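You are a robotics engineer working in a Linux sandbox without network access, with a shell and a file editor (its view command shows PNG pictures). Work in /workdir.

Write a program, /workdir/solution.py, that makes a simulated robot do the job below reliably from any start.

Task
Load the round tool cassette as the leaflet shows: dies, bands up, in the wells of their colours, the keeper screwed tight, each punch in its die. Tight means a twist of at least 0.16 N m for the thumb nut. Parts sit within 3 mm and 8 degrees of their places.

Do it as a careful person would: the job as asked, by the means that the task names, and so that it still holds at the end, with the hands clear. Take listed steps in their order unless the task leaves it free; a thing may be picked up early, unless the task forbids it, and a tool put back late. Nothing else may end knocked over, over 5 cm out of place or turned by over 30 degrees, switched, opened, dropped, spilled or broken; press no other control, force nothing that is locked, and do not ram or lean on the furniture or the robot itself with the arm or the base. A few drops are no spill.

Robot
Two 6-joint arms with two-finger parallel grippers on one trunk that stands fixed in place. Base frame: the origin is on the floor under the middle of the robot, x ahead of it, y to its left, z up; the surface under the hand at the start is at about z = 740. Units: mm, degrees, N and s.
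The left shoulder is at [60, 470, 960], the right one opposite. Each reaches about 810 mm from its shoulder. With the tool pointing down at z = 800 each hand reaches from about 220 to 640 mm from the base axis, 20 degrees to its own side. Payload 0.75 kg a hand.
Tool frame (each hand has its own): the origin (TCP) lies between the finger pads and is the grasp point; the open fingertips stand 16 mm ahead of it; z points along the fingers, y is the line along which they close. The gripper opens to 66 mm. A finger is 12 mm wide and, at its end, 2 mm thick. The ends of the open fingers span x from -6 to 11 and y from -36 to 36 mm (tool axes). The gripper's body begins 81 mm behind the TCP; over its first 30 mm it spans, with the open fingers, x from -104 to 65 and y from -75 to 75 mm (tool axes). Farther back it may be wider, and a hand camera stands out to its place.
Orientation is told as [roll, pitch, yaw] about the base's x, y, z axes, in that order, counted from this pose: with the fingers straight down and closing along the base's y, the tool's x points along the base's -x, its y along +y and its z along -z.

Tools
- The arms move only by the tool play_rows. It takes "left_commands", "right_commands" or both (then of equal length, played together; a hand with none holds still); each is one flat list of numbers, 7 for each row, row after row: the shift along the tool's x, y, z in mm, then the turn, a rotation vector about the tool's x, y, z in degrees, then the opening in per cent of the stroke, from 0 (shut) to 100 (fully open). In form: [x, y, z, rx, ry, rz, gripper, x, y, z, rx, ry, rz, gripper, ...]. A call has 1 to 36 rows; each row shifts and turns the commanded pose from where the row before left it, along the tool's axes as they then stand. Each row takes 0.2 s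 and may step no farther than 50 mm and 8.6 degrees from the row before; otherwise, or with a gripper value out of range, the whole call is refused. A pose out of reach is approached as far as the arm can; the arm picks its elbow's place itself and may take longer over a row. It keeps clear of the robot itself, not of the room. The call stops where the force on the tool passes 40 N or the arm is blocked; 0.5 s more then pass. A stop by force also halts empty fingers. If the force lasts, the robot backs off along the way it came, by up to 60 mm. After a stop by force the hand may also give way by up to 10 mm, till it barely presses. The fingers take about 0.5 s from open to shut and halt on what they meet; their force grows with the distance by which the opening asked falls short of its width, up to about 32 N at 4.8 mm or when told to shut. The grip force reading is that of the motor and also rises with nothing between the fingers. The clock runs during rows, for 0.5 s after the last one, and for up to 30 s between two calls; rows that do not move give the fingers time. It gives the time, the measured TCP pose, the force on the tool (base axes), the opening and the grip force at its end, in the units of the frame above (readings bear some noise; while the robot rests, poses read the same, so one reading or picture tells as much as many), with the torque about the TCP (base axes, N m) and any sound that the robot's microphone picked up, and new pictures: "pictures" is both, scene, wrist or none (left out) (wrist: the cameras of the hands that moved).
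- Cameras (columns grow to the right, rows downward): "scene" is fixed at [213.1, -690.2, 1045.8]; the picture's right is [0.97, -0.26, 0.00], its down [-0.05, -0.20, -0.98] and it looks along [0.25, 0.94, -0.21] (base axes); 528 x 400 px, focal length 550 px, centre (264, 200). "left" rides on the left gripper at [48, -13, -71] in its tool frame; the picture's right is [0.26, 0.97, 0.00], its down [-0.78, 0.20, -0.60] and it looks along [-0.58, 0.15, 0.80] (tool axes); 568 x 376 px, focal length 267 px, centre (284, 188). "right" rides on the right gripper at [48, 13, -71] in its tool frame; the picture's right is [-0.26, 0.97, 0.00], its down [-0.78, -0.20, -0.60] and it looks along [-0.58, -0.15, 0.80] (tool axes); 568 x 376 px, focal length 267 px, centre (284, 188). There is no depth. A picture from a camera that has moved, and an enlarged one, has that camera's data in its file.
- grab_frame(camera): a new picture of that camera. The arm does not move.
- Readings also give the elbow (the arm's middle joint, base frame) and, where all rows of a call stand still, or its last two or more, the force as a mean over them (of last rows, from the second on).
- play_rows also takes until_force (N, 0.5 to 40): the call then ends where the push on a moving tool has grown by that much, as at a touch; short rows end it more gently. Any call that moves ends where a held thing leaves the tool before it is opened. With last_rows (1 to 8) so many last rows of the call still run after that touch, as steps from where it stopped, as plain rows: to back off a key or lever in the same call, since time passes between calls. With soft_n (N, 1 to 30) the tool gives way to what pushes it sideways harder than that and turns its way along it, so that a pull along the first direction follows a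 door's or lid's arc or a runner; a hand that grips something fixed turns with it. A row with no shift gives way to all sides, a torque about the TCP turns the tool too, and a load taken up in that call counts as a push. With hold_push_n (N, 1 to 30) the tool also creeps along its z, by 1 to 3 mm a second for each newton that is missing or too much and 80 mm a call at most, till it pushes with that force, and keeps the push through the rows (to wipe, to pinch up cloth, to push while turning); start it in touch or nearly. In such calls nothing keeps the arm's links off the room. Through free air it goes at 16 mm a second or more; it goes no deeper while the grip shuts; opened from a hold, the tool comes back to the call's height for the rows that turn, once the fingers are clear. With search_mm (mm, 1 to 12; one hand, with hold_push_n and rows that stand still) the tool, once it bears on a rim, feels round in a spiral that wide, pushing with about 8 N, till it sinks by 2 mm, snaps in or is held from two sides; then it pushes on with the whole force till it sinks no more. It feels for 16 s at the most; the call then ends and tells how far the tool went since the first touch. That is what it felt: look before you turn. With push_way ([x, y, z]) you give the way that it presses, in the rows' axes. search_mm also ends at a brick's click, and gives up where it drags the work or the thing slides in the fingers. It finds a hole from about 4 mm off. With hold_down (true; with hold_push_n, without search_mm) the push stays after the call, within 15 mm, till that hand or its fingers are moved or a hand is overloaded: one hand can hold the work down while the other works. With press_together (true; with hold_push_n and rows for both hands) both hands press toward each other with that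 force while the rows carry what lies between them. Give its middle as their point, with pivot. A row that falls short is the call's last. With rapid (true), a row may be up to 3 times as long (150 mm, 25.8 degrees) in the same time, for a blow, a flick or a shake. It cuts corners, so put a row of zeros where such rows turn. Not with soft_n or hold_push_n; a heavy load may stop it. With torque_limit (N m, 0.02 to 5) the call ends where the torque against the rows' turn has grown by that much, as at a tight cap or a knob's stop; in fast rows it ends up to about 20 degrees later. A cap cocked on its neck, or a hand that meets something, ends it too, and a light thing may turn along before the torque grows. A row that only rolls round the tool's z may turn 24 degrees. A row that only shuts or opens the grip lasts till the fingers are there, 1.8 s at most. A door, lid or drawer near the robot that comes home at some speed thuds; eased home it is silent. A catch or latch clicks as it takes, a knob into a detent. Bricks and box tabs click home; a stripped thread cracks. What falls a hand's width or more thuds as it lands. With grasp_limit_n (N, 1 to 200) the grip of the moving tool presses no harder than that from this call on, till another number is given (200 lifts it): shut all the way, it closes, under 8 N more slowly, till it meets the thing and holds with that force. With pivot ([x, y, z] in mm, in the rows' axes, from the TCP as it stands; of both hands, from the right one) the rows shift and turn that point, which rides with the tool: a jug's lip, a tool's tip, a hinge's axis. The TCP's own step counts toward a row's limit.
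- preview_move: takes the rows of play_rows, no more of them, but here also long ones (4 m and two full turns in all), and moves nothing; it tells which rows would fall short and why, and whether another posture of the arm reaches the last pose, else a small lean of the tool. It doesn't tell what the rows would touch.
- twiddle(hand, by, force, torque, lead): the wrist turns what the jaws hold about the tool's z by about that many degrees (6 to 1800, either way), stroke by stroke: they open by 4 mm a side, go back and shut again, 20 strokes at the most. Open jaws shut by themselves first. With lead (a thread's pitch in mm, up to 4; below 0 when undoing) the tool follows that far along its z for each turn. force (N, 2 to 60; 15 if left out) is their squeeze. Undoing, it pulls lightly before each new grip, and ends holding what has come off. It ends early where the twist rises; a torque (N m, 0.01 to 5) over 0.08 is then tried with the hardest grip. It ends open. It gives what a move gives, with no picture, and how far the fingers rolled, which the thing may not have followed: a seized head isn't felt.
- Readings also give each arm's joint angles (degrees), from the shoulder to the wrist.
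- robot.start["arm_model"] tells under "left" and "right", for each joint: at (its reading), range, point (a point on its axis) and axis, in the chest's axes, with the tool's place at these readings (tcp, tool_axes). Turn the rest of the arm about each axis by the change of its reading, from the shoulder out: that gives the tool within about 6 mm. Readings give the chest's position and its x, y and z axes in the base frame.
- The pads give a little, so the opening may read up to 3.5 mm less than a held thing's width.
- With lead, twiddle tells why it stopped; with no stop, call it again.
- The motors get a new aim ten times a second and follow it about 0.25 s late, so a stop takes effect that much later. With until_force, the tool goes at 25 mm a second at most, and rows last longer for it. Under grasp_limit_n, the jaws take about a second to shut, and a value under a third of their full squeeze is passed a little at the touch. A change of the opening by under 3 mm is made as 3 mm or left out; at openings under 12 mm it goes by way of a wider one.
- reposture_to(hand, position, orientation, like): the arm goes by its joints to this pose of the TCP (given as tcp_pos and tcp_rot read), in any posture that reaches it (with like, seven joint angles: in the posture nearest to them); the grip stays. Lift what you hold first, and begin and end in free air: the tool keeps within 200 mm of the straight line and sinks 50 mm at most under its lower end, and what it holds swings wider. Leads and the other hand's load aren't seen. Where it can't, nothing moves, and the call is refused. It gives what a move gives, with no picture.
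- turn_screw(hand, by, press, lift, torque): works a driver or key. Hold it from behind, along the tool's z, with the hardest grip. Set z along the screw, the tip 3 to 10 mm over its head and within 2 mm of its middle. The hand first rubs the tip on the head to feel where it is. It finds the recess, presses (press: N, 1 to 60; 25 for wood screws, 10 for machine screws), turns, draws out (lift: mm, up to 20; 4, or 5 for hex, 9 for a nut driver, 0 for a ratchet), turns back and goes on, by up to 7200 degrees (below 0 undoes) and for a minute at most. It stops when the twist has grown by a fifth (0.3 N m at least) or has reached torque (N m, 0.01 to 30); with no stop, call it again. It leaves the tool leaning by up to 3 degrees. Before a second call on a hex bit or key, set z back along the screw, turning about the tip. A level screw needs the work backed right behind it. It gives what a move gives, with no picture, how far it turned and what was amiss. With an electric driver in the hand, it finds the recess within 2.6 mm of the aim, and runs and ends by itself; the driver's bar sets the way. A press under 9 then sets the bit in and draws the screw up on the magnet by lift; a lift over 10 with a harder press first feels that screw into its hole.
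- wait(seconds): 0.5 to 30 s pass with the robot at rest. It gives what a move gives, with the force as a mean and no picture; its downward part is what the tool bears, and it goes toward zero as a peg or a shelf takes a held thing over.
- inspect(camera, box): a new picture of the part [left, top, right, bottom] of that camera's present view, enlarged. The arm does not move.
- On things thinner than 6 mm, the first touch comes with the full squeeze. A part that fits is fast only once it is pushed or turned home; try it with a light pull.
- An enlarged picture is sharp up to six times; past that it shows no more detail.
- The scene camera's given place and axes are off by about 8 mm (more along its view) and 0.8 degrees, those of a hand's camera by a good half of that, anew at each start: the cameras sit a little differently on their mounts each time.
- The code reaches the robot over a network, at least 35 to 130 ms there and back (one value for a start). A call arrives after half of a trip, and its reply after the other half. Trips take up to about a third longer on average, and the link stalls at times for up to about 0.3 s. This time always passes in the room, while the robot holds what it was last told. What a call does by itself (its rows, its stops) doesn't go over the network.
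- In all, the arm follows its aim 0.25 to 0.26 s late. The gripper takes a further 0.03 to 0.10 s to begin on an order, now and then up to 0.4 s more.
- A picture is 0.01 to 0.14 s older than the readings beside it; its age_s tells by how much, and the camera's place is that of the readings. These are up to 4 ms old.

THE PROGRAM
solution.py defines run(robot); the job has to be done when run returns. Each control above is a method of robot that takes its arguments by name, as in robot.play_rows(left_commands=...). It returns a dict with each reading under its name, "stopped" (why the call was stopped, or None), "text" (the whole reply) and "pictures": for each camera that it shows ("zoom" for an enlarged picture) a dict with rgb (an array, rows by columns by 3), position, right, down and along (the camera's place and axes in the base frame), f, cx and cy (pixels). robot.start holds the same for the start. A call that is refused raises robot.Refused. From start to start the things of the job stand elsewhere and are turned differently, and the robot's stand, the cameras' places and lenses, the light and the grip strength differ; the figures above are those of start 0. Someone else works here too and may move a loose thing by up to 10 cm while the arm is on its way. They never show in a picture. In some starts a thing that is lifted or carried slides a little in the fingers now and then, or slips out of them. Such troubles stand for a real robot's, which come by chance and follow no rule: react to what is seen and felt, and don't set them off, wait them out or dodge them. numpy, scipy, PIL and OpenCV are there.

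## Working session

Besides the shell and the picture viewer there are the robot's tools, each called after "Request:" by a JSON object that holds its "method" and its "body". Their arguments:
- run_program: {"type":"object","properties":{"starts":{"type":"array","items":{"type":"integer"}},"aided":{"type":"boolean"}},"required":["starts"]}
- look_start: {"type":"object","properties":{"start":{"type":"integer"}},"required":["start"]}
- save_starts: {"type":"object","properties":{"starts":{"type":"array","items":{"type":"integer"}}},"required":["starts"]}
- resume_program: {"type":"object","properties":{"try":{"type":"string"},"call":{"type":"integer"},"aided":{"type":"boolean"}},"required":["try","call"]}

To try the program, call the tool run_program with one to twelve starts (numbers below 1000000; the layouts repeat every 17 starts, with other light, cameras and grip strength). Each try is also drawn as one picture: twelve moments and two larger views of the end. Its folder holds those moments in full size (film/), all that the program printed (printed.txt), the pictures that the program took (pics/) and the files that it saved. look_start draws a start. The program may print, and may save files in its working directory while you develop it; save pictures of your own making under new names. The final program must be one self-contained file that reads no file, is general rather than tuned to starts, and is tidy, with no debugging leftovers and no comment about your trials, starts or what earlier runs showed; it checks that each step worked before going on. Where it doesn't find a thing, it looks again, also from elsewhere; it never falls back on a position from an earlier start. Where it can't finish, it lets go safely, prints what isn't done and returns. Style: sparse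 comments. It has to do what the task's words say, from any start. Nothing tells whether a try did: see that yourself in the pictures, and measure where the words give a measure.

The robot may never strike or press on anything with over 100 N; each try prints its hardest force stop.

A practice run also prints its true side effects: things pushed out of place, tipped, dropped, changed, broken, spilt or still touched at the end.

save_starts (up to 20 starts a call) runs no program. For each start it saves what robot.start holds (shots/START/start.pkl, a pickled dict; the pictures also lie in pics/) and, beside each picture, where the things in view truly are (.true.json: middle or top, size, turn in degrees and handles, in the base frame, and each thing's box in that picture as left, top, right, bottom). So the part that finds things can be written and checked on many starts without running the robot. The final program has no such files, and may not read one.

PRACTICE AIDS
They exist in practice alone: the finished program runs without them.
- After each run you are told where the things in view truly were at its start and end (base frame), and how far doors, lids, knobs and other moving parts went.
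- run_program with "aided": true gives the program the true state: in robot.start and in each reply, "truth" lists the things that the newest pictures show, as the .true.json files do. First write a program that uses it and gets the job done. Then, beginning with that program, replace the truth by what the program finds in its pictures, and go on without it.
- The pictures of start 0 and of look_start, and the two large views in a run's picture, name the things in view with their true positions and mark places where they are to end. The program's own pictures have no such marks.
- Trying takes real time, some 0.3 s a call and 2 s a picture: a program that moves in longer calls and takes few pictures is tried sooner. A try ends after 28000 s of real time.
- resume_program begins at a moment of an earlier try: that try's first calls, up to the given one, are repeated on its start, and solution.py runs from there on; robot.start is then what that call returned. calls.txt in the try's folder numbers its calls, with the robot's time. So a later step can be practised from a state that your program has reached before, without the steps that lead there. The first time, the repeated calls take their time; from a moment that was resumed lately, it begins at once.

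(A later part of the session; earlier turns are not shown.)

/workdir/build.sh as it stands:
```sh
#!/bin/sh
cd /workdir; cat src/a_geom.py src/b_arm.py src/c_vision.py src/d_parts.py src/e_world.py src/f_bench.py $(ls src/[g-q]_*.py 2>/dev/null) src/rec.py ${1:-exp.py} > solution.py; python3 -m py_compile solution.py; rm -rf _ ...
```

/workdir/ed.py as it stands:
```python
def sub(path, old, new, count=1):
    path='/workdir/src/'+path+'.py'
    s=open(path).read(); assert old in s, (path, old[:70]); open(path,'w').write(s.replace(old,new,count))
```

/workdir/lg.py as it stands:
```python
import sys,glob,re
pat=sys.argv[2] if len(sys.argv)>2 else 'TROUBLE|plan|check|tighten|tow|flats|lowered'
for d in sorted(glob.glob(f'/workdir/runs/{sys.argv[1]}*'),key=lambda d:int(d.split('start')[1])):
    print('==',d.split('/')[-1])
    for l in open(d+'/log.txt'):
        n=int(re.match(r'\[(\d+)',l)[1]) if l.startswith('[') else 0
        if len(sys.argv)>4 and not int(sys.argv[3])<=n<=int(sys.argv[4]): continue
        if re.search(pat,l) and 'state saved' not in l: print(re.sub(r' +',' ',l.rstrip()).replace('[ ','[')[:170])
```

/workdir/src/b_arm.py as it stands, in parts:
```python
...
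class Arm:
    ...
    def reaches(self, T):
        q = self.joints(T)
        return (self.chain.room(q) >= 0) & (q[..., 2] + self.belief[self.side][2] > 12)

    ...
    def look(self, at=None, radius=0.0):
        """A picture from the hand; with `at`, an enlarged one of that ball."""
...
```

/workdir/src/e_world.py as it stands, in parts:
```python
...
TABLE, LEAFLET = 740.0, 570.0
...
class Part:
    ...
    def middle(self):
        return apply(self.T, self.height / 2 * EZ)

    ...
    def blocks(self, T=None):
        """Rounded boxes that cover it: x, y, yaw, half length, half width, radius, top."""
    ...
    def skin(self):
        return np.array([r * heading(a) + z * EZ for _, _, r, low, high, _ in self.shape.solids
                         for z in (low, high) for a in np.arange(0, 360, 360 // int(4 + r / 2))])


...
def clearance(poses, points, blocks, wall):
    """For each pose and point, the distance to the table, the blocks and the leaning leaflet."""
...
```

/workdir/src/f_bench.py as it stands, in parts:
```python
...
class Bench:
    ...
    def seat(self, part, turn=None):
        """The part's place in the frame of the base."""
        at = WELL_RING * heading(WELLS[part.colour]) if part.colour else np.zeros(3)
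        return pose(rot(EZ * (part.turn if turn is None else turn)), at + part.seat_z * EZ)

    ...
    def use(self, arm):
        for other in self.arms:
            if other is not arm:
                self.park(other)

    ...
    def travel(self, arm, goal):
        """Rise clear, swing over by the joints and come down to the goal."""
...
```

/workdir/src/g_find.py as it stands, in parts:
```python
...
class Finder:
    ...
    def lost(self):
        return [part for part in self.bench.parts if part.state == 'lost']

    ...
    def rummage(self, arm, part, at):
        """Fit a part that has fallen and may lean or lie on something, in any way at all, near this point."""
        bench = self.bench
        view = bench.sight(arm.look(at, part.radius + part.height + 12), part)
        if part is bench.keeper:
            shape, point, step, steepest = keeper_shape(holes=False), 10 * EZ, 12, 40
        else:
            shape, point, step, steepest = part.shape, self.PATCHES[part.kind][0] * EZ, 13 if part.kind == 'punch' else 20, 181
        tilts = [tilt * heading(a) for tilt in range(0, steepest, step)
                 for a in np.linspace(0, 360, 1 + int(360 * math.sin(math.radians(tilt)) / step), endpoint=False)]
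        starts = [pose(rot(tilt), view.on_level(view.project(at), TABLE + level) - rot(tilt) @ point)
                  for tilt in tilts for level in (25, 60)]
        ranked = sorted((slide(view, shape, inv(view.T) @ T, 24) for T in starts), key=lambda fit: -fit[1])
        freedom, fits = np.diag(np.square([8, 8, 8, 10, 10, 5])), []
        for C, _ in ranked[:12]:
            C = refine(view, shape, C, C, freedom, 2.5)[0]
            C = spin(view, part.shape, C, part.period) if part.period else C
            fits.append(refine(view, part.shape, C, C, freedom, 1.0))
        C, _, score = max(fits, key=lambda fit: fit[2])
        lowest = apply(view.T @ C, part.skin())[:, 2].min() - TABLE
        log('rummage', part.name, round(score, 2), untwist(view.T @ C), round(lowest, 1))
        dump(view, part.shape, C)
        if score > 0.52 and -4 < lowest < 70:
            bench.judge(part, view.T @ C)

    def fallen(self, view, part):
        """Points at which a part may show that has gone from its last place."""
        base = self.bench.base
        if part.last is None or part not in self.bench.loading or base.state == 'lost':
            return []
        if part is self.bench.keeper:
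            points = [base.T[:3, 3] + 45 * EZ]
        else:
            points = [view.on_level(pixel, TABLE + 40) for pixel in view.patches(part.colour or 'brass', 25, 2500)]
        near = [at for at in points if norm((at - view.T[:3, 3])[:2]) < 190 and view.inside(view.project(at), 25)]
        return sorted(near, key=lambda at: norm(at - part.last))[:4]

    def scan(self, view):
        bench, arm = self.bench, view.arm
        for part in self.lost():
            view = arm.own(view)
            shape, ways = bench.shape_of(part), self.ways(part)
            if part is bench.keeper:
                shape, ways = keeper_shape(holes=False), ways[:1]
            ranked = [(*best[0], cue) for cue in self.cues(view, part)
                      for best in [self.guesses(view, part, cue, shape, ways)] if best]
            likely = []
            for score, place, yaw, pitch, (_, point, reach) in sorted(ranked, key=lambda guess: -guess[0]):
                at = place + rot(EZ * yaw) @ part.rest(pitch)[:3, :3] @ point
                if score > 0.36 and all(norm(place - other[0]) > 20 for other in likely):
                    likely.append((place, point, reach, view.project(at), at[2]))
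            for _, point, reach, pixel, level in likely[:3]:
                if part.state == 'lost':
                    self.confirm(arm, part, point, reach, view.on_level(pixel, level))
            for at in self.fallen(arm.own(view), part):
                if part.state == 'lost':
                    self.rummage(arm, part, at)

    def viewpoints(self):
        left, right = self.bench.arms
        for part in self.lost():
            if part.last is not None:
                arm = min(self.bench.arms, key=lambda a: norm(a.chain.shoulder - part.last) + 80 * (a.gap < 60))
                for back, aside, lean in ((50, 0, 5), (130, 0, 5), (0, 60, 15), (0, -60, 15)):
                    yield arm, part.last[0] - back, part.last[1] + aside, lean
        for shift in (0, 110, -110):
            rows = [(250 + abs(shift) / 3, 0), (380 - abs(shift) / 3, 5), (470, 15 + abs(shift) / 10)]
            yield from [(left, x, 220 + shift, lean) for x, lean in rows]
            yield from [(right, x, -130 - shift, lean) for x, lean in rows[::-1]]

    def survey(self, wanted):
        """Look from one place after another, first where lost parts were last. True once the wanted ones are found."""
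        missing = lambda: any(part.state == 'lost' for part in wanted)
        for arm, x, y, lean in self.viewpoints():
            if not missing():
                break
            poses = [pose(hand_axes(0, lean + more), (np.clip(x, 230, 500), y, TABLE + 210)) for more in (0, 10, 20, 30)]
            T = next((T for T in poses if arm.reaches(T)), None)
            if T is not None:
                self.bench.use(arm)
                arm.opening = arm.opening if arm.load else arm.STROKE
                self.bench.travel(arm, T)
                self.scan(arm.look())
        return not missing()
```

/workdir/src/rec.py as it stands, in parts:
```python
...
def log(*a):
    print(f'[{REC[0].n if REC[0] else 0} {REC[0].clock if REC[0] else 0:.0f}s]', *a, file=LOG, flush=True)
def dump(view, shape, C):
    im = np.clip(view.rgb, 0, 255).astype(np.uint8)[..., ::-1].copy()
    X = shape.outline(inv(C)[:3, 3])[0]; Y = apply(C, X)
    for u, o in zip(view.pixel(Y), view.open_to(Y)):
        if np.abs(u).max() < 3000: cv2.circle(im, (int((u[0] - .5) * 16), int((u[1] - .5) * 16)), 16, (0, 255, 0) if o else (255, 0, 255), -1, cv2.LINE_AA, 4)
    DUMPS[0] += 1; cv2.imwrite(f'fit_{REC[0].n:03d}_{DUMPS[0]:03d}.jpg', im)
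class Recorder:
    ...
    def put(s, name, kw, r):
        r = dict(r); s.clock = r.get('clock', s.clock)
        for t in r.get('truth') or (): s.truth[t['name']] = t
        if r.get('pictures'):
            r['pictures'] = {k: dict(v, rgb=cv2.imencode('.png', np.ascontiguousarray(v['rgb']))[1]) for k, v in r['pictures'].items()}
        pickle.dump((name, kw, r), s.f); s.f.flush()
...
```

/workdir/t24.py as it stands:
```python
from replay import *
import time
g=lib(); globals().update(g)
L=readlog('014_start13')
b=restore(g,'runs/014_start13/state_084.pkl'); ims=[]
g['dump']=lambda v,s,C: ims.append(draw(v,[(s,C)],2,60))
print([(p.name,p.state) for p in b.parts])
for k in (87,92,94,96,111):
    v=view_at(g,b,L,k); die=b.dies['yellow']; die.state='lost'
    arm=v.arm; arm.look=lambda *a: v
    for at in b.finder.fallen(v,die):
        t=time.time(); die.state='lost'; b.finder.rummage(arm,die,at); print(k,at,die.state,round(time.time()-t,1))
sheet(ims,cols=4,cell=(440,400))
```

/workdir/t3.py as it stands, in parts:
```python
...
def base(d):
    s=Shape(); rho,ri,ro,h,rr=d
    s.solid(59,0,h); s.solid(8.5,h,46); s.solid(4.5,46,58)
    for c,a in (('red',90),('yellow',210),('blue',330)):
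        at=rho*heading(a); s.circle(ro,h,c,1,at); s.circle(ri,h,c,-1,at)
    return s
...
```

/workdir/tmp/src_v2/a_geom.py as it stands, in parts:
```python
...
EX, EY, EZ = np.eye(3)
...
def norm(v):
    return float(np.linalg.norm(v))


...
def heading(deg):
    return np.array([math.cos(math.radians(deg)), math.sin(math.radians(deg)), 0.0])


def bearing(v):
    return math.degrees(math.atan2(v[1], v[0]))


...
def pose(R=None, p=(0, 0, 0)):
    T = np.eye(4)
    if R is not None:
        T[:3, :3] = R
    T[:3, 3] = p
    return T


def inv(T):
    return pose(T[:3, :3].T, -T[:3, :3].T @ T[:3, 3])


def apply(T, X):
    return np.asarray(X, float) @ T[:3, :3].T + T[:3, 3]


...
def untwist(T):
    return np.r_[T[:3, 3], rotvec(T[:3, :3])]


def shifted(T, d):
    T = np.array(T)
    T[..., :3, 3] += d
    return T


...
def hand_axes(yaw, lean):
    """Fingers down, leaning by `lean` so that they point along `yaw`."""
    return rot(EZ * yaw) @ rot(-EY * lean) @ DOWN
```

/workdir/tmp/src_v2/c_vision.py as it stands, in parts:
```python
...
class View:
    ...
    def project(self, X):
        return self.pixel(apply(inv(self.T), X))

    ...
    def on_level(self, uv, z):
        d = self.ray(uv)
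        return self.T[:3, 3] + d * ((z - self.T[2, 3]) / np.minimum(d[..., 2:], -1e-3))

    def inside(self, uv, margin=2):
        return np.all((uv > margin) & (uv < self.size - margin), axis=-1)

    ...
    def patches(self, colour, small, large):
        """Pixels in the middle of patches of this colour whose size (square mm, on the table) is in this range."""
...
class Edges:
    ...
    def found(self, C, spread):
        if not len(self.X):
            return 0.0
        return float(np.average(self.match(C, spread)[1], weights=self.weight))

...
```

View /workdir/tmp/m.png

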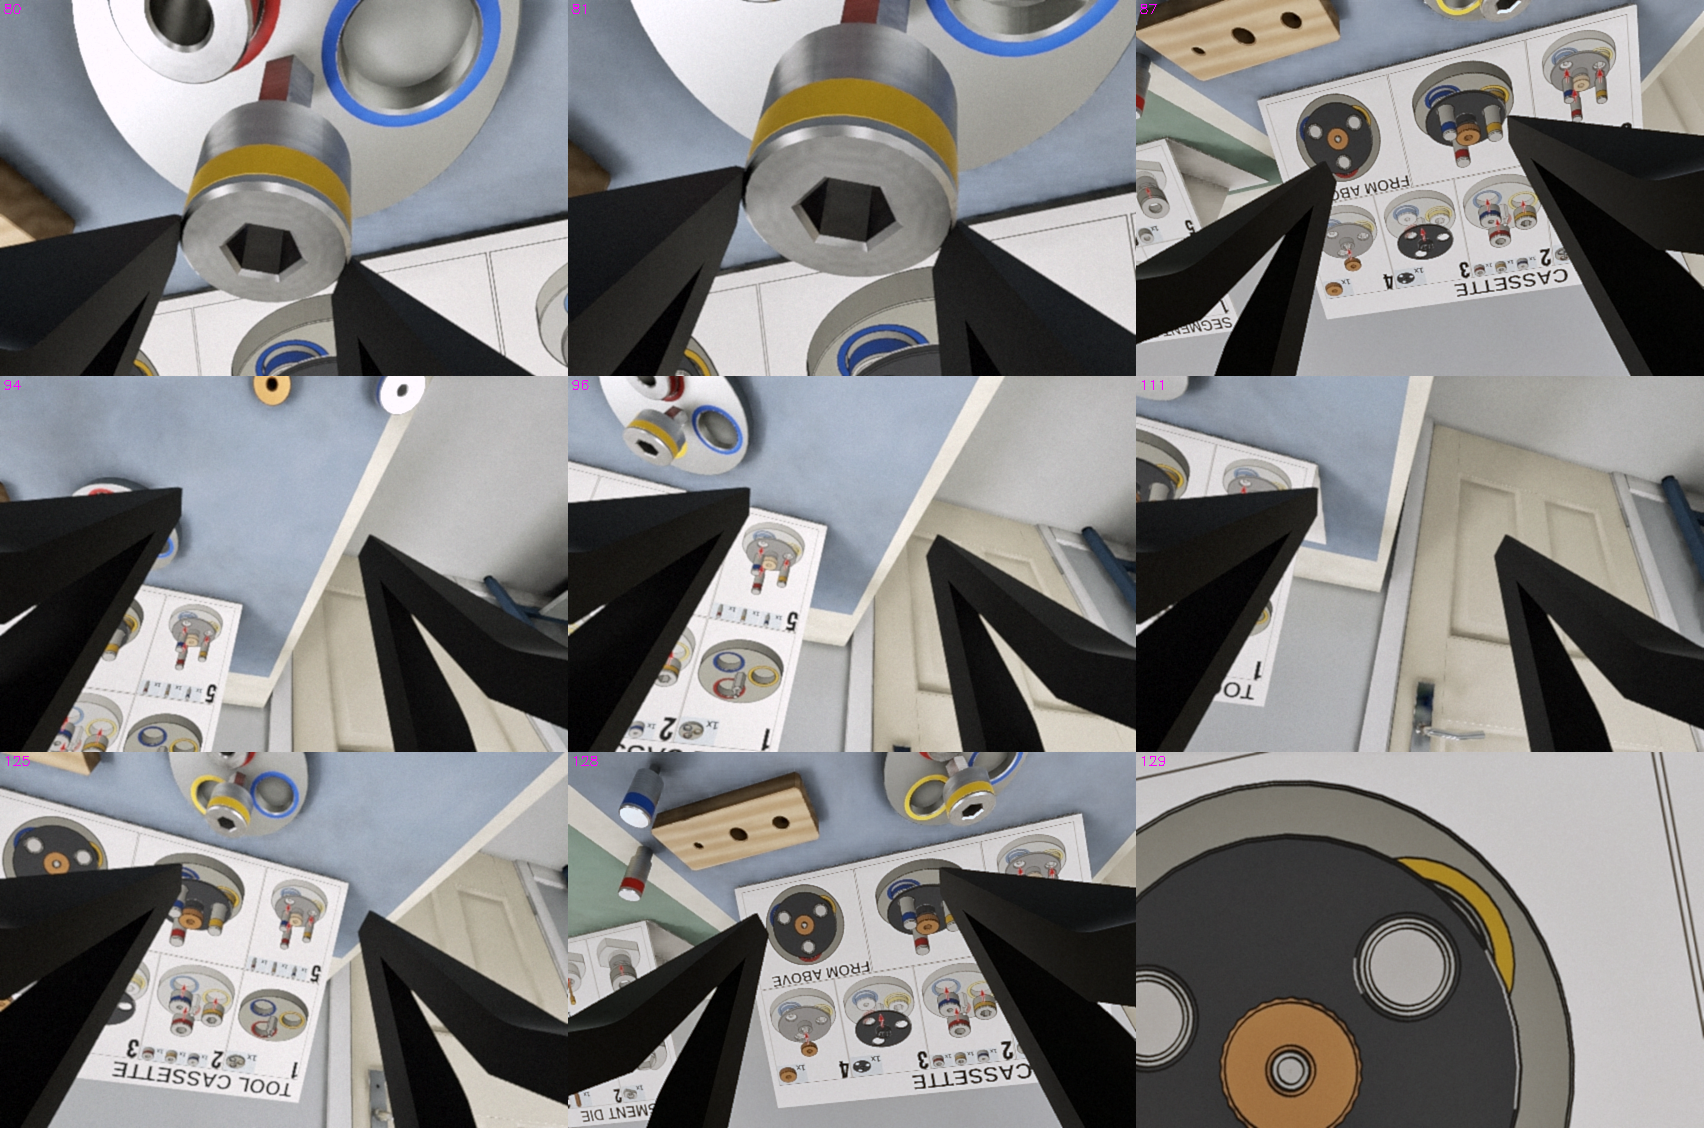

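```bash
cd /workdir && python3 - <<'E'
from ed import sub
s=open('src/g_find.py').read()
i=s.index('    def fallen('); j=s.index('    def scan(')
s=s[:i]+'''    def fallen(self, view, part):
        """Points at which a part may show that has gone from its last place."""
        bench = self.bench
        if part.last is None or part not in bench.loading or bench.base.state == 'lost':
            return []
        if part is bench.keeper:
            pixels = [view.project(bench.base.T[:3, 3] + 45 * EZ)]
        else:
            known = [p for p in bench.parts if p.state == 'loose' and p is not bench.base]
            pixels = [pixel for pixel in view.patches(part.colour or 'brass', 25, 2500)
                      if all(norm(view.on_level(pixel, p.middle[2]) - p.middle) > p.size for p in known)]
        points = [view.on_level(pixel, TABLE + 40) for pixel in pixels if view.inside(pixel, 25)]
        near = [at for at in points if norm((at - view.T[:3, 3])[:2]) < 240 and at[0] < bench.wall + 40]
        return sorted(near, key=lambda at: norm(at - part.last))[:3]

'''+s[j:]
i=s.index('    def viewpoints(')
s=s[:i]+'''    def viewpoints(self):
        """A hand and poses for it, of which the first that it reaches will do."""
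        left, right = self.bench.arms
        for last in [part.last for part in self.lost() if part.last is not None]:
            arm = min(self.bench.arms, key=lambda a: norm(a.chain.shoulder - last) + 150 * (a.load is not None))
            outward = bearing(last - arm.chain.shoulder)
            for turn, aside in ((0, 0), (45, 40), (-45, 40), (0, -90)):
                at = np.r_[last[:2], TABLE + 20] + aside * heading(outward + 2 * turn)
                axes = [hand_axes(outward + turn * k, lean) for lean in range(0, 41, 10) for k in (1, 0.4)]
                yield arm, [pose(R, at - R @ (-25, 0, 165)) for R in axes]
        for shift in (0, 110, -110):
            rows = [(250 + abs(shift) / 3, 0), (380 - abs(shift) / 3, 5), (470, 15 + abs(shift) / 10)]
            for arm, y, order in ((left, 220 + shift, rows), (right, -130 - shift, rows[::-1])):
                for x, lean in order:
                    yield arm, [pose(hand_axes(0, lean + more), (x, y, TABLE + 210)) for more in (0, 10, 20, 30)]

    def survey(self, wanted):
        """Look from one place after another, first where lost parts were last, till the wanted ones are found."""
        for arm, poses in self.viewpoints():
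            if all(part.state != 'lost' for part in wanted):
                return
            T = next((T for T in poses if arm.reaches(T)), None)
            if T is not None:
                self.bench.use(arm)
                arm.opening = arm.opening if arm.load else arm.STROKE
                self.bench.travel(arm, T)
                self.scan(arm.look())


'''
open('src/g_find.py','w').write(s)
sub('g_find','''        lowest = apply(view.T @ C, part.skin())[:, 2].min() - TABLE
        log('rummage', part.name, round(score, 2), untwist(view.T @ C), round(lowest, 1))
        dump(view, part.shape, C)
        if score > 0.52 and -4 < lowest < 70:
''','''        lowest = apply(view.T @ C, part.skin())[:, 2].min() - TABLE
        rests = clearance(view.T @ C, part.skin(), bench.blocks(), 1e4).min() < 7
        log('rummage', part.name, round(score, 2), untwist(view.T @ C), round(lowest, 1), rests)
        dump(view, part.shape, C)
        if score > 0.52 and lowest > -4 and rests:
''')
E
sed -i 's/for k in (87,92,94,96,111)/b.wall=620\nfor k in (87,92,94,96,125,128)/' t24.py; python3 t24.py; ./build.sh
```

```text
[('base', 'loose'), ('stand', 'loose'), ('red die', 'seated'), ('yellow die', 'lost'), ('blue die', 'loose'), ('keeper', 'loose'), ('nut', 'loose'), ('yellow punch', 'loose'), ('red punch', 'loose'), ('blue punch', 'loose')]
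    rummage yellow die 0.54 [548.59  69.66 782.84   2.93  10.45  20.35] 40.6 True
    judge yellow die [-25.94 -14.56  36.86  -3.91  11.33  89.56] False
96 [558.12  63.43 780.  ] askew 1.3
    rummage yellow die 0.56 [546.16  71.66 784.79   4.2   10.86  29.1 ] 42.4 True
    judge yellow die [-28.66 -16.14  38.81  -3.06  12.7   98.27] False
125 [556.01  69.28 780.  ] askew 1.8
    rummage yellow die 0.5 [570.23  57.89 758.07 119.35  23.41   6.25] -9.4 True
125 [545.19  44.69 780.  ] lost 1.5
    rummage yellow die 0.58 [550.56  75.58 771.52   4.48  17.27  27.67] 27.3 True
    judge yellow die [-30.78 -10.64  25.55  -6.89  18.74  96.48] False
128 [550.12  58.37 780.  ] askew 1.2
```

View /workdir/tmp/m.png

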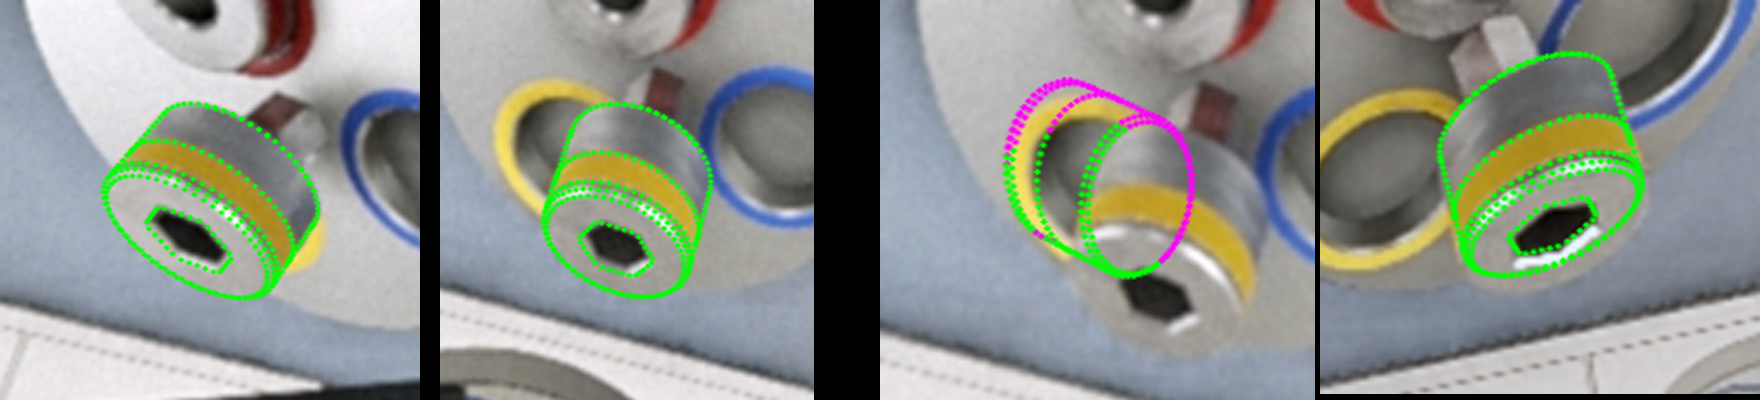

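Request:
{"method": "run_program", "body": {"starts": [1,2,3,13], "aided": true}}

```text
start 1: the program ran to its end; ended at 201 s after 159 calls; force stops 0; side effects: none; picture: runs/016_start1/film.png
truly, at the start (base frame, mm): cassette base middle [362.0, 151.0, 769.0], turned -62.0 degrees; red upsetting die middle [466.0, 304.0, 753.0], turned -140.0 degrees; red upsetting punch middle [452.0, -100.0, 771.0], turned 144.0 degrees; yellow hexagon die middle [441.0, -35.0, 753.0], turned 95.0 degrees; yellow hexagon punch middle [535.0, 178.0, 771.0], turned -87.0 degrees; blue piercing die middle [370.0, 398.0, 753.0], turned 166.0 degrees; blue piercing punch middle [529.0, 111.0, 771.0], turned 139.0 degrees; keeper disc middle [318.0, -23.0, 748.0], turned -80.0 degrees; thumb nut middle [302.0, -129.0, 748.0], turned -54.0 degrees; punch stand middle [510.0, -35.0, 752.0], turned -90.0 degrees; carbide segment middle [345.0, -287.0, 754.0], turned 110.0 degrees; carbide segment middle [410.0, -287.0, 754.0], turned -110.0 degrees; leaflet middle [695.0, 188.0, 873.0], turned -92.0 degrees; carbide segment middle [475.0, -287.0, 754.0], turned 40.0 degrees; carbide segment middle [345.0, -345.0, 754.0], turned -10.0 degrees; carbide segment middle [410.0, -345.0, 754.0], turned 10.0 degrees
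truly, at the end (base frame, mm): cassette base middle [362.0, 151.0, 769.0], turned -62.0 degrees; red upsetting die middle [272.0, 78.0, 753.0], turned -178.0 degrees; red upsetting punch middle [452.0, -100.0, 771.0], turned 144.0 degrees; yellow hexagon die middle [441.0, -35.0, 753.0], turned 95.0 degrees; yellow hexagon punch middle [535.0, 178.0, 771.0], turned -87.0 degrees; blue piercing die middle [370.0, 398.0, 753.0], turned 166.0 degrees; blue piercing punch middle [529.0, 111.0, 771.0], turned 139.0 degrees; keeper disc middle [318.0, -23.0, 748.0], turned -80.0 degrees; thumb nut middle [302.0, -129.0, 748.0], turned -54.0 degrees; carbide segment middle [345.0, -345.0, 754.0], turned -10.0 degrees; flanged casing middle [415.0, -470.0, 757.0], turned -90.0 degrees; carbide segment middle [345.0, -287.0, 754.0], turned 110.0 degrees; carbide segment middle [410.0, -345.0, 754.0], turned 10.0 degrees; carbide segment middle [410.0, -287.0, 754.0], turned -110.0 degrees; clamp ring middle [415.0, -595.0, 748.0], turned -70.0 degrees; carbide segment middle [475.0, -345.0, 754.0], turned 175.0 degrees
the red die is not where it was
Not done: red die, yellow die, blue die, keeper, nut, yellow punch, red punch, blue punch

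start 2: the program ran to its end; ended at 198 s after 160 calls; force stops 0; side effects: none; picture: runs/016_start2/film.png
truly, at the start (base frame, mm): cassette base middle [433.0, 126.0, 769.0], turned -88.0 degrees; red upsetting die middle [314.0, 355.0, 753.0], turned -156.0 degrees; red upsetting punch middle [528.0, 73.0, 771.0], turned 80.0 degrees; yellow hexagon die middle [341.0, 249.0, 753.0], turned -160.0 degrees; yellow hexagon punch middle [280.0, -133.0, 771.0], turned -111.0 degrees; blue piercing die middle [402.0, 301.0, 753.0], turned 161.0 degrees; blue piercing punch middle [380.0, -129.0, 771.0], turned -80.0 degrees; keeper disc middle [379.0, -26.0, 748.0], turned -86.0 degrees; thumb nut middle [482.0, 249.0, 748.0], turned 150.0 degrees; punch stand middle [510.0, -35.0, 752.0], turned -90.0 degrees; carbide segment middle [345.0, -287.0, 754.0], turned 110.0 degrees; carbide segment middle [410.0, -287.0, 754.0], turned -110.0 degrees; carbide segment middle [475.0, -287.0, 754.0], turned 40.0 degrees; carbide segment middle [345.0, -345.0, 754.0], turned -10.0 degrees; carbide segment middle [410.0, -345.0, 754.0], turned 10.0 degrees; leaflet middle [710.0, 21.0, 873.0], turned -92.0 degrees
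truly, at the end (base frame, mm): cassette base middle [433.0, 126.0, 769.0], turned -88.0 degrees; red upsetting die middle [270.0, 89.0, 753.0], turned 167.0 degrees; red upsetting punch middle [528.0, 73.0, 771.0], turned 80.0 degrees; yellow hexagon die middle [341.0, 249.0, 753.0], turned -160.0 degrees; yellow hexagon punch middle [280.0, -133.0, 771.0], turned -111.0 degrees; blue piercing die middle [402.0, 301.0, 753.0], turned 161.0 degrees; blue piercing punch middle [380.0, -129.0, 771.0], turned -80.0 degrees; keeper disc middle [379.0, -26.0, 748.0], turned -86.0 degrees; thumb nut middle [482.0, 249.0, 748.0], turned 150.0 degrees; carbide segment middle [345.0, -345.0, 754.0], turned -10.0 degrees; flanged casing middle [415.0, -470.0, 757.0], turned -90.0 degrees; carbide segment middle [410.0, -345.0, 754.0], turned 10.0 degrees; carbide segment middle [345.0, -287.0, 754.0], turned 110.0 degrees; carbide segment middle [410.0, -287.0, 754.0], turned -110.0 degrees; clamp ring middle [415.0, -595.0, 748.0], turned -70.0 degrees; carbide segment middle [475.0, -345.0, 754.0], turned 175.0 degrees
Not done: red die, yellow die, blue die, keeper, nut, yellow punch, red punch, blue punch

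start 3: the program ran to its end; ended at 310 s after 244 calls; force stops 0; side effects: none; picture: runs/016_start3/film.png
truly, at the start (base frame, mm): cassette base middle [484.0, 333.0, 769.0], turned 0.0 degrees; red upsetting die middle [301.0, 233.0, 753.0], turned -171.0 degrees; red upsetting punch middle [505.0, -184.0, 771.0], turned 100.0 degrees; yellow hexagon die middle [336.0, 141.0, 753.0], turned 47.0 degrees; yellow hexagon punch middle [426.0, 191.0, 771.0], turned -128.0 degrees; blue piercing die middle [486.0, 127.0, 753.0], turned -72.0 degrees; blue piercing punch middle [422.0, -117.0, 771.0], turned -150.0 degrees; keeper disc middle [452.0, 5.0, 748.0], turned -75.0 degrees; thumb nut middle [559.0, 148.0, 748.0], turned 147.0 degrees; carbide segment middle [395.0, -287.0, 754.0], turned 110.0 degrees; punch stand middle [560.0, -35.0, 752.0], turned -90.0 degrees; carbide segment middle [460.0, -287.0, 754.0], turned -110.0 degrees; carbide segment middle [395.0, -345.0, 754.0], turned -10.0 degrees; carbide segment middle [525.0, -287.0, 754.0], turned 40.0 degrees; carbide segment middle [460.0, -345.0, 754.0], turned 10.0 degrees; carbide segment middle [525.0, -345.0, 754.0], turned 175.0 degrees
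truly, at the end (base frame, mm): cassette base middle [484.0, 333.0, 769.0], turned 0.0 degrees; red upsetting die middle [484.0, 366.0, 759.0], turned 177.0 degrees; red upsetting punch middle [505.0, -184.0, 771.0], turned 100.0 degrees; yellow hexagon die middle [455.0, 316.0, 759.0], turned 90.0 degrees; yellow hexagon punch middle [426.0, 191.0, 771.0], turned -128.0 degrees; blue piercing die middle [285.0, 14.0, 753.0], turned -103.0 degrees; blue piercing punch middle [422.0, -117.0, 771.0], turned -150.0 degrees; keeper disc middle [452.0, 5.0, 748.0], turned -75.0 degrees; thumb nut middle [559.0, 148.0, 748.0], turned 147.0 degrees; carbide segment middle [395.0, -345.0, 754.0], turned -10.0 degrees; carbide segment middle [395.0, -287.0, 754.0], turned 110.0 degrees; flanged casing middle [465.0, -470.0, 757.0], turned -90.0 degrees; carbide segment middle [460.0, -345.0, 754.0], turned 10.0 degrees; carbide segment middle [460.0, -287.0, 754.0], turned -110.0 degrees; clamp ring middle [465.0, -595.0, 748.0], turned -70.0 degrees; carbide segment middle [525.0, -345.0, 754.0], turned 175.0 degrees
Not done: blue die, keeper, nut, yellow punch, red punch, blue punch

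start 13: the program ran to its end; ended at 247 s after 200 calls; force stops 0; side effects: none; picture: runs/016_start13/film.png
truly, at the start (base frame, mm): cassette base middle [555.0, 68.0, 769.0], turned 110.0 degrees; red upsetting die middle [406.0, 63.0, 753.0], turned -155.0 degrees; red upsetting punch middle [565.0, -253.0, 771.0], turned -66.0 degrees; yellow hexagon die middle [290.0, 74.0, 753.0], turned 132.0 degrees; yellow hexagon punch middle [367.0, -102.0, 771.0], turned -19.0 degrees; blue piercing die middle [350.0, 300.0, 753.0], turned -161.0 degrees; blue piercing punch middle [498.0, -173.0, 771.0], turned -111.0 degrees; keeper disc middle [366.0, -192.0, 748.0], turned -173.0 degrees; thumb nut middle [372.0, 202.0, 748.0], turned 122.0 degrees; punch stand middle [560.0, -135.0, 752.0], turned -90.0 degrees; carbide segment middle [395.0, -387.0, 754.0], turned 110.0 degrees; carbide segment middle [460.0, -387.0, 754.0], turned -110.0 degrees; carbide segment middle [395.0, -445.0, 754.0], turned -10.0 degrees; carbide segment middle [525.0, -387.0, 754.0], turned 40.0 degrees
truly, at the end (base frame, mm): cassette base middle [556.0, 67.0, 769.0], turned 111.0 degrees; red upsetting die middle [525.0, 56.0, 759.0], turned -134.0 degrees; red upsetting punch middle [565.0, -253.0, 771.0], turned -66.0 degrees; yellow hexagon die middle [312.0, -3.0, 753.0], turned 99.0 degrees; yellow hexagon punch middle [367.0, -102.0, 771.0], turned -19.0 degrees; blue piercing die middle [350.0, 300.0, 753.0], turned -161.0 degrees; blue piercing punch middle [498.0, -173.0, 771.0], turned -111.0 degrees; keeper disc middle [366.0, -192.0, 748.0], turned -173.0 degrees; thumb nut middle [372.0, 202.0, 748.0], turned 122.0 degrees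; carbide segment middle [395.0, -445.0, 754.0], turned -10.0 degrees; carbide segment middle [395.0, -387.0, 754.0], turned 110.0 degrees; carbide segment middle [460.0, -445.0, 754.0], turned 10.0 degrees; carbide segment middle [460.0, -387.0, 754.0], turned -110.0 degrees; flanged casing middle [465.0, -570.0, 757.0], turned -90.0 degrees; carbide segment middle [525.0, -445.0, 754.0], turned 175.0 degrees; carbide segment middle [525.0, -387.0, 754.0], turned 40.0 degrees
Not done: yellow die, blue die, keeper, nut, yellow punch, red punch, blue punch
```

```bash
cd /workdir; python3 lg.py 016_start2 . 38 75 | grep -v TRUTH | head -40; python3 lg.py 016_start3 'plan|held|hover|lowered|judge|TROUBLE|down' 38 130
```

```text
== 016_start2
[38 34s] confirm keeper [(0.23, 0), (0.23, 0)] [689.69 -94.46 740. 10. ]
[39 34s] confirm yellow punch [(0.24, 0)] [612.01 -68.13 740. 0. ]
[40 34s] confirm blue punch [(0.59, 0), (0.33, 180)] [377.42 -129.46 740. 0. ]
[40 34s] fit blue punch 0 0.59 miss [1.02 0. -1.28 -0.39 -0.27 -1.58] surprise 1.2
[40 34s] travel right [250. -130. 950.] level 88 room 170.0 rows 6
[43 39s] confirm keeper [(0.65, 0), (0.64, 0)] [371.05 -26.39 740. 30. ]
[43 39s] fit keeper 0 0.65 miss [-2.24 0. 0.39 0.29 -0.36 0.89] surprise 0.7
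[44 39s] confirm yellow punch [(0.69, 0), (0.44, 180)] [276.07 -133.55 740. 0. ]
[44 39s] fit yellow punch 0 0.69 miss [-0.14 0.66 0.74 -0.17 0.01 3.73] surprise 0.6
[44 39s] plan red die left cost 0.1 lean 0 yaw -24 open 56.0 rest None
[44 39s] travel right [270. -440. 1090.] level 87 room 174.9 rows 11
[45 44s] travel left [318.4 355.6 852.49] level 87 room 75.3 rows 9
[47 47s] fit red die 0 0.7 miss [2.33 -0.63 -0.39 -0.01 -0.04 -2.63] surprise 0.8
[49 49s] fit red die 0 0.68 miss [-0. 0.31 0.02 0. 0. -1.78] surprise 0.9
[50 51s] at grip [0.06 0.64 0.51]
[53 54s] held red die 0.69 [0.19 0.14 0.2 0.22 -0.43 0. ] gap 33.2
[53 54s] travel left [271.74 87.52 811.58] level 98 room 24.0 rows 11
[55 57s] held red die 0.71 [-0.07 0.01 -0.11 0.02 0.17 -0.02] gap 33.2
[57 61s] down [1.62 0.6 -0.65 -0.1 -0.41 -0.15]
[61 66s] fit red die 0 0.64 miss [0.23 -0.35 -0.29 -0.09 0.02 -0.08] surprise 0.3
[61 66s] plan red die left cost 0.0 lean 0 yaw -60 open 56.0 rest None
[61 66s] travel left [273.37 87.37 852.61] level 0 room 40.4 rows 3
[63 70s] fit red die 0 0.69 miss [-0.03 -0.04 -0.03 0.01 0. 0.05] surprise 0.2
[65 72s] fit red die 0 0.73 miss [0.03 -0.11 0.24 -0.1 -0.01 0.03] surprise 0.7
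[66 74s] at grip [1.05 0.5 -0.34]
[69 76s] held red die 0.72 [-0.06 0.15 -0.01 0.04 -0.06 -0.01] gap 33.2
[69 76s] travel left [271.42 87.49 812.56] level 0 room 21.4 rows 3
[71 78s] held red die 0.73 [0. 0.02 0.03 0.02 -0.02 -0.01] gap 33.2
[73 82s] down [0.47 1.06 0.25 -0.08 0.13 0.08]
== 016_start3
[42 52s] held red die 0.72 [-0.04 0.13 0.61 -0.19 0.08 0. ] gap 33.6
[42 52s] TRUTH red die [300.0, 235.0, 796.0] -171.0 0 | believed held 0 [0. 0. 13.] 0
[44 55s] held red die 0.69 [-0.01 0.04 -0.02 0.08 -0.02 -0. ] gap 33.6
[46 59s] down [1.38 -0.46 1.76 0.02 -0.17 -0.16]
[50 63s] plan red die left cost 0.3 lean 0 yaw -60 open 56.0 rest None
[58 73s] held red die 0.68 [0.18 -0.09 0.29 -0.2 0.17 -0. ] gap 33.6
[58 73s] TRUTH red die [286.0, 18.0, 794.0] 178.0 1 | believed held 0 [0. 0. 13.] 0
[60 75s] held red die 0.67 [-0.02 -0.02 -0.02 -0.02 0.06 -0.01] gap 33.6
[62 79s] down [1.35 -0.84 0.66 -0.28 -0.34 0. ]
[66 83s] plan red die left cost 0.3 lean 0 yaw -60 open 56.0 rest None
[75 94s] held red die 0.7 [0.25 -0.26 0.17 -0.16 0.24 -0.08] gap 33.6
[75 94s] TRUTH red die [284.0, 17.0, 795.0] 178.0 1 | believed held 0 [0. 0. 13.] 0
[77 96s] held red die 0.71 [0. 0.01 0.02 0.02 -0.02 0.02] gap 33.6
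[79 100s] down [0.56 -0.81 0.46 -0.25 -0.14 0.08]
[83 104s] plan red die left cost 0.3 lean 0 yaw -60 open 56.0 rest None
[91 114s] held red die 0.7 [0.17 -0.03 -2.4 0.04 0.02 0.06] gap 33.6
[91 114s] TRUTH red die [285.0, 18.0, 792.0] 177.0 1 | believed held 0 [0. 0. 13.] 0
[94 118s] held red die 0.74 [-0.06 0.05 0.04 0.03 0.11 -0.02] gap 33.6
[97 121s] held red die 0.74 [-0.05 0.07 0.05 0.14 0.07 -0.01] gap 33.6
[98 123s] hover [0.54 -0.01 1.44] [-0.01 -0.12 -0.18]
[99 124s] lowered 4.0 [-0.33 0.12 4.47] [-1.9, -0.3, 5.0]
[100 126s] lowered -0.5 [-0.36 0.15 -0.01] [-2.8, 0.4, 4.6]
[104 129s] judge red die [-0.39 0.16 -0.67 0.79 0.59 0. ] True
[104 129s] plan yellow die left cost 0.1 lean 0 yaw -34 open 56.0 rest None
[113 142s] held yellow die 0.75 [-0.21 -0.68 0.76 -0.14 0.19 0.03] gap 33.2
[113 142s] TRUTH yellow die [335.0, 141.0, 796.0] 47.0 0 | believed held 0 [0. 0. 13.] 0
[116 145s] held yellow die 0.74 [-0.01 0.03 0.07 -0.02 -0.04 0.18] gap 33.2
[119 148s] held yellow die 0.73 [0.01 0.02 0.02 0.05 -0.02 0.04] gap 33.2
[120 150s] hover [1.39 -1.77 0.75] [-0.09 -0.37 -0.07]
[122 152s] hover [1.75 1.14 1.49] [0.2 -0.14 0.14]
[124 155s] hover [-0.83 0.35 -1.36] [-0.04 0.14 0.13]
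[125 157s] lowered 4.0 [0.11 0.18 4.1 ] [2.5, -0.3, 4.3]
[126 158s] lowered -0.5 [0.07 0.09 0.04] [-9.8, 3.7, 4.9]
[130 162s] judge yellow die [-0.05 0.1 0.01 0.71 -0.06 -0.21] True
[130 162s] plan blue die left cost 0.1 lean 0 yaw -32 open 56.0 rest None
```

```bash
cd /workdir && python3 - <<'E'
from ed import sub
sub('h_job','''        goal = lambda height: shifted(seat() @ inv(arm.grasp), height * EZ)
        for _ in range(4):''','''        goal = lambda height: shifted(seat() @ inv(arm.grasp), height * EZ)
        best_of = lambda turns: self.planner.put(arm, [shifted(seat(turn), (part.drop + 1.5) * EZ) for turn in turns])
        for _ in range(4):''')
sub('h_job','n = self.planner.put(arm, [seat(turn) for turn in turns])','n = best_of(turns)')
sub('h_job','self.planner.put(arm, [seat()]) is None','best_of([part.turn]) is None')
E
./build.sh
```

```text
(no output)
```

Request:
{"method": "run_program", "body": {"starts": [1,2,3,13], "aided": true}}

```text
start 1: the program ran to its end; ended at 232 s after 189 calls; force stops 0; side effects: cas nut is still touched; picture: runs/017_start1/film.png
truly, at the start (base frame, mm): cassette base middle [362.0, 151.0, 769.0], turned -62.0 degrees; red upsetting die middle [466.0, 304.0, 753.0], turned -140.0 degrees; red upsetting punch middle [452.0, -100.0, 771.0], turned 144.0 degrees; yellow hexagon die middle [441.0, -35.0, 753.0], turned 95.0 degrees; yellow hexagon punch middle [535.0, 178.0, 771.0], turned -87.0 degrees; blue piercing die middle [370.0, 398.0, 753.0], turned 166.0 degrees; blue piercing punch middle [529.0, 111.0, 771.0], turned 139.0 degrees; keeper disc middle [318.0, -23.0, 748.0], turned -80.0 degrees; thumb nut middle [302.0, -129.0, 748.0], turned -54.0 degrees;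 punch stand middle [510.0, -35.0, 752.0], turned -90.0 degrees; carbide segment middle [345.0, -287.0, 754.0], turned 110.0 degrees; carbide segment middle [410.0, -287.0, 754.0], turned -110.0 degrees; leaflet middle [695.0, 188.0, 873.0], turned -92.0 degrees; carbide segment middle [475.0, -287.0, 754.0], turned 40.0 degrees; carbide segment middle [345.0, -345.0, 754.0], turned -10.0 degrees; carbide segment middle [410.0, -345.0, 754.0], turned 10.0 degrees
truly, at the end (base frame, mm): cassette base middle [362.0, 151.0, 769.0], turned -62.0 degrees; red upsetting die middle [391.0, 167.0, 759.0], turned -126.0 degrees; red upsetting punch middle [452.0, -100.0, 771.0], turned 144.0 degrees; yellow hexagon die middle [334.0, 169.0, 759.0], turned 147.0 degrees; yellow hexagon punch middle [535.0, 178.0, 771.0], turned -87.0 degrees; blue piercing punch middle [529.0, 111.0, 771.0], turned 139.0 degrees; keeper disc middle [362.0, 151.0, 780.0], turned -62.0 degrees; thumb nut middle [265.0, -444.0, 1081.0], turned -84.0 degrees; carbide segment middle [345.0, -345.0, 754.0], turned -10.0 degrees; flanged casing middle [415.0, -470.0, 757.0], turned -90.0 degrees; carbide segment middle [410.0, -345.0, 754.0], turned 10.0 degrees; carbide segment middle [345.0, -287.0, 754.0], turned 110.0 degrees; carbide segment middle [410.0, -287.0, 754.0], turned -110.0 degrees; clamp ring middle [415.0, -595.0, 748.0], turned -70.0 degrees; carbide segment middle [475.0, -345.0, 754.0], turned 175.0 degrees; carbide segment middle [475.0, -287.0, 754.0], turned 40.0 degrees
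the keeper is not where it was
there is no way to set the nut down
there is no way to set the nut down
there is no way to set the nut down
there is no way to set the nut down
there is no way to set the nut down
there is no way to set the nut down
there is no way to set the nut down
there is no way to set the nut down
there is no way to set the nut down
there is no way to set the nut down
there is no way to set the nut down
there is no way to set the nut down
there is no way to set the nut down
there is no way to set the nut down
there is no way to set the nut down
there is no way to set the nut down
there is no way to set the nut down
Not done: nut, yellow punch, red punch, blue punch

start 2: the program ran to its end; ended at 481 s after 324 calls; force stops 0; side effects: none; picture: runs/017_start2/film.png
truly, at the start (base frame, mm): cassette base middle [433.0, 126.0, 769.0], turned -88.0 degrees; red upsetting die middle [314.0, 355.0, 753.0], turned -156.0 degrees; red upsetting punch middle [528.0, 73.0, 771.0], turned 80.0 degrees; yellow hexagon die middle [341.0, 249.0, 753.0], turned -160.0 degrees; yellow hexagon punch middle [280.0, -133.0, 771.0], turned -111.0 degrees; blue piercing die middle [402.0, 301.0, 753.0], turned 161.0 degrees; blue piercing punch middle [380.0, -129.0, 771.0], turned -80.0 degrees; keeper disc middle [379.0, -26.0, 748.0], turned -86.0 degrees; thumb nut middle [482.0, 249.0, 748.0], turned 150.0 degrees; punch stand middle [510.0, -35.0, 752.0], turned -90.0 degrees; carbide segment middle [345.0, -287.0, 754.0], turned 110.0 degrees; carbide segment middle [410.0, -287.0, 754.0], turned -110.0 degrees; carbide segment middle [475.0, -287.0, 754.0], turned 40.0 degrees; carbide segment middle [345.0, -345.0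, 754.0], turned -10.0 degrees; carbide segment middle [410.0, -345.0, 754.0], turned 10.0 degrees; leaflet middle [710.0, 21.0, 873.0], turned -92.0 degrees
truly, at the end (base frame, mm): cassette base middle [433.0, 127.0, 769.0], turned -89.0 degrees; red upsetting punch middle [466.0, 127.0, 787.0], turned 91.0 degrees; yellow hexagon die middle [416.0, 155.0, 759.0], turned -179.0 degrees; yellow hexagon punch middle [416.0, 155.0, 787.0], turned -59.0 degrees; blue piercing die middle [417.0, 98.0, 759.0], turned 96.0 degrees; blue piercing punch middle [417.0, 98.0, 787.0], turned 8.0 degrees; keeper disc middle [432.0, 127.0, 780.0], turned -88.0 degrees; thumb nut middle [433.0, 127.0, 797.0], turned 157.0 degrees; carbide segment middle [345.0, -345.0, 754.0], turned -10.0 degrees; flanged casing middle [415.0, -470.0, 757.0], turned -90.0 degrees; carbide segment middle [410.0, -345.0, 754.0], turned 10.0 degrees; carbide segment middle [345.0, -287.0, 754.0], turned 110.0 degrees; carbide segment middle [410.0, -287.0, 754.0], turned -110.0 degrees; clamp ring middle [415.0, -595.0, 748.0], turned -70.0 degrees; carbide segment middle [475.0, -345.0, 754.0], turned 175.0 degrees; carbide segment middle [475.0, -287.0, 754.0], turned 40.0 degrees
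the keeper is not where it was
The cassette is loaded.

start 3: the program ran to its end; ended at 729 s after 527 calls; force stops 0; side effects: none; picture: runs/017_start3/film.png
truly, at the start (base frame, mm): cassette base middle [484.0, 333.0, 769.0], turned 0.0 degrees; red upsetting die middle [301.0, 233.0, 753.0], turned -171.0 degrees; red upsetting punch middle [505.0, -184.0, 771.0], turned 100.0 degrees; yellow hexagon die middle [336.0, 141.0, 753.0], turned 47.0 degrees; yellow hexagon punch middle [426.0, 191.0, 771.0], turned -128.0 degrees; blue piercing die middle [486.0, 127.0, 753.0], turned -72.0 degrees; blue piercing punch middle [422.0, -117.0, 771.0], turned -150.0 degrees; keeper disc middle [452.0, 5.0, 748.0], turned -75.0 degrees; thumb nut middle [559.0, 148.0, 748.0], turned 147.0 degrees; carbide segment middle [395.0, -287.0, 754.0], turned 110.0 degrees; punch stand middle [560.0, -35.0, 752.0], turned -90.0 degrees; carbide segment middle [460.0, -287.0, 754.0], turned -110.0 degrees; carbide segment middle [395.0, -345.0, 754.0], turned -10.0 degrees; carbide segment middle [525.0, -287.0, 754.0], turned 40.0 degrees; carbide segment middle [460.0, -345.0, 754.0], turned 10.0 degrees; carbide segment middle [525.0, -345.0, 754.0], turned 175.0 degrees
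truly, at the end (base frame, mm): cassette base middle [474.0, 347.0, 769.0], turned -5.0 degrees; red upsetting die middle [476.0, 379.0, 759.0], turned 165.0 degrees; red upsetting punch middle [505.0, -184.0, 771.0], turned 100.0 degrees; yellow hexagon die middle [444.0, 333.0, 759.0], turned 85.0 degrees; yellow hexagon punch middle [426.0, 191.0, 771.0], turned -128.0 degrees; blue piercing die middle [501.0, 328.0, 759.0], turned -92.0 degrees; blue piercing punch middle [422.0, -117.0, 771.0], turned -150.0 degrees; keeper disc middle [474.0, 347.0, 780.0], turned -5.0 degrees; thumb nut middle [474.0, 347.0, 797.0], turned -41.0 degrees; carbide segment middle [395.0, -345.0, 754.0], turned -10.0 degrees; carbide segment middle [395.0, -287.0, 754.0], turned 110.0 degrees; flanged casing middle [465.0, -470.0, 757.0], turned -90.0 degrees; carbide segment middle [460.0, -345.0, 754.0], turned 10.0 degrees; carbide segment middle [460.0, -287.0, 754.0], turned -110.0 degrees; clamp ring middle [465.0, -595.0, 748.0], turned -70.0 degrees; carbide segment middle [525.0, -345.0, 754.0], turned 175.0 degrees
the left hand was stopped: stopped in row 12 (left hand): the held thing left the tool; the commanded pose is now the measured one
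the nut has moved
the left hand was stopped: stopped in row 6 (left hand): the held thing left the tool; the commanded pose is now the measured one
the left hand was stopped: stopped in row 6 (left hand): the held thing left the tool; the commanded pose is now the measured one
the left hand was stopped: stopped in row 6 (left hand): the held thing left the tool; the commanded pose is now the measured one
the left hand was stopped: stopped in row 6 (left hand): the held thing left the tool; the commanded pose is now the measured one
the left hand was stopped: stopped in row 6 (left hand): the held thing left the tool; the commanded pose is now the measured one
Not done: nut (not found), yellow punch, red punch, blue punch

start 13: the program ran to its end; ended at 297 s after 222 calls; force stops 0; side effects: none; picture: runs/017_start13/film.png
truly, at the start (base frame, mm): cassette base middle [555.0, 68.0, 769.0], turned 110.0 degrees; red upsetting die middle [406.0, 63.0, 753.0], turned -155.0 degrees; red upsetting punch middle [565.0, -253.0, 771.0], turned -66.0 degrees; yellow hexagon die middle [290.0, 74.0, 753.0], turned 132.0 degrees; yellow hexagon punch middle [367.0, -102.0, 771.0], turned -19.0 degrees; blue piercing die middle [350.0, 300.0, 753.0], turned -161.0 degrees; blue piercing punch middle [498.0, -173.0, 771.0], turned -111.0 degrees; keeper disc middle [366.0, -192.0, 748.0], turned -173.0 degrees; thumb nut middle [372.0, 202.0, 748.0], turned 122.0 degrees; punch stand middle [560.0, -135.0, 752.0], turned -90.0 degrees; carbide segment middle [395.0, -387.0, 754.0], turned 110.0 degrees; carbide segment middle [460.0, -387.0, 754.0], turned -110.0 degrees; carbide segment middle [395.0, -445.0, 754.0], turned -10.0 degrees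; carbide segment middle [525.0, -387.0, 754.0], turned 40.0 degrees
truly, at the end (base frame, mm): cassette base middle [506.0, 107.0, 769.0], turned 111.0 degrees; red upsetting die middle [476.0, 95.0, 759.0], turned -130.0 degrees; red upsetting punch middle [565.0, -253.0, 771.0], turned -66.0 degrees; yellow hexagon die middle [532.0, 86.0, 759.0], turned 79.0 degrees; yellow hexagon punch middle [367.0, -102.0, 771.0], turned -19.0 degrees; blue piercing die middle [512.0, 139.0, 759.0], turned 81.0 degrees; blue piercing punch middle [498.0, -173.0, 771.0], turned -111.0 degrees; keeper disc middle [507.0, 107.0, 780.0], turned -129.0 degrees; thumb nut middle [482.0, 120.0, 785.0], turned 126.0 degrees; carbide segment middle [395.0, -445.0, 754.0], turned -10.0 degrees; carbide segment middle [395.0, -387.0, 754.0], turned 110.0 degrees; carbide segment middle [460.0, -445.0, 754.0], turned 10.0 degrees; carbide segment middle [460.0, -387.0, 754.0], turned -110.0 degrees; flanged casing middle [465.0, -570.0, 757.0], turned -90.0 degrees; carbide segment middle [525.0, -445.0, 754.0], turned 175.0 degrees; carbide segment middle [525.0, -387.0, 754.0], turned 40.0 degrees
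the left hand was stopped: stopped in row 8 (left hand): the held thing left the tool; the commanded pose is now the measured one
no hand can bring the nut to its place
no hand can bring the nut to its place
no hand can bring the nut to its place
no hand can bring the nut to its place
no hand can bring the nut to its place
no hand can bring the nut to its place
no hand can bring the nut to its place
no hand can bring the nut to its place
no hand can bring the nut to its place
no hand can bring the nut to its place
Not done: nut, yellow punch, red punch, blue punch
```

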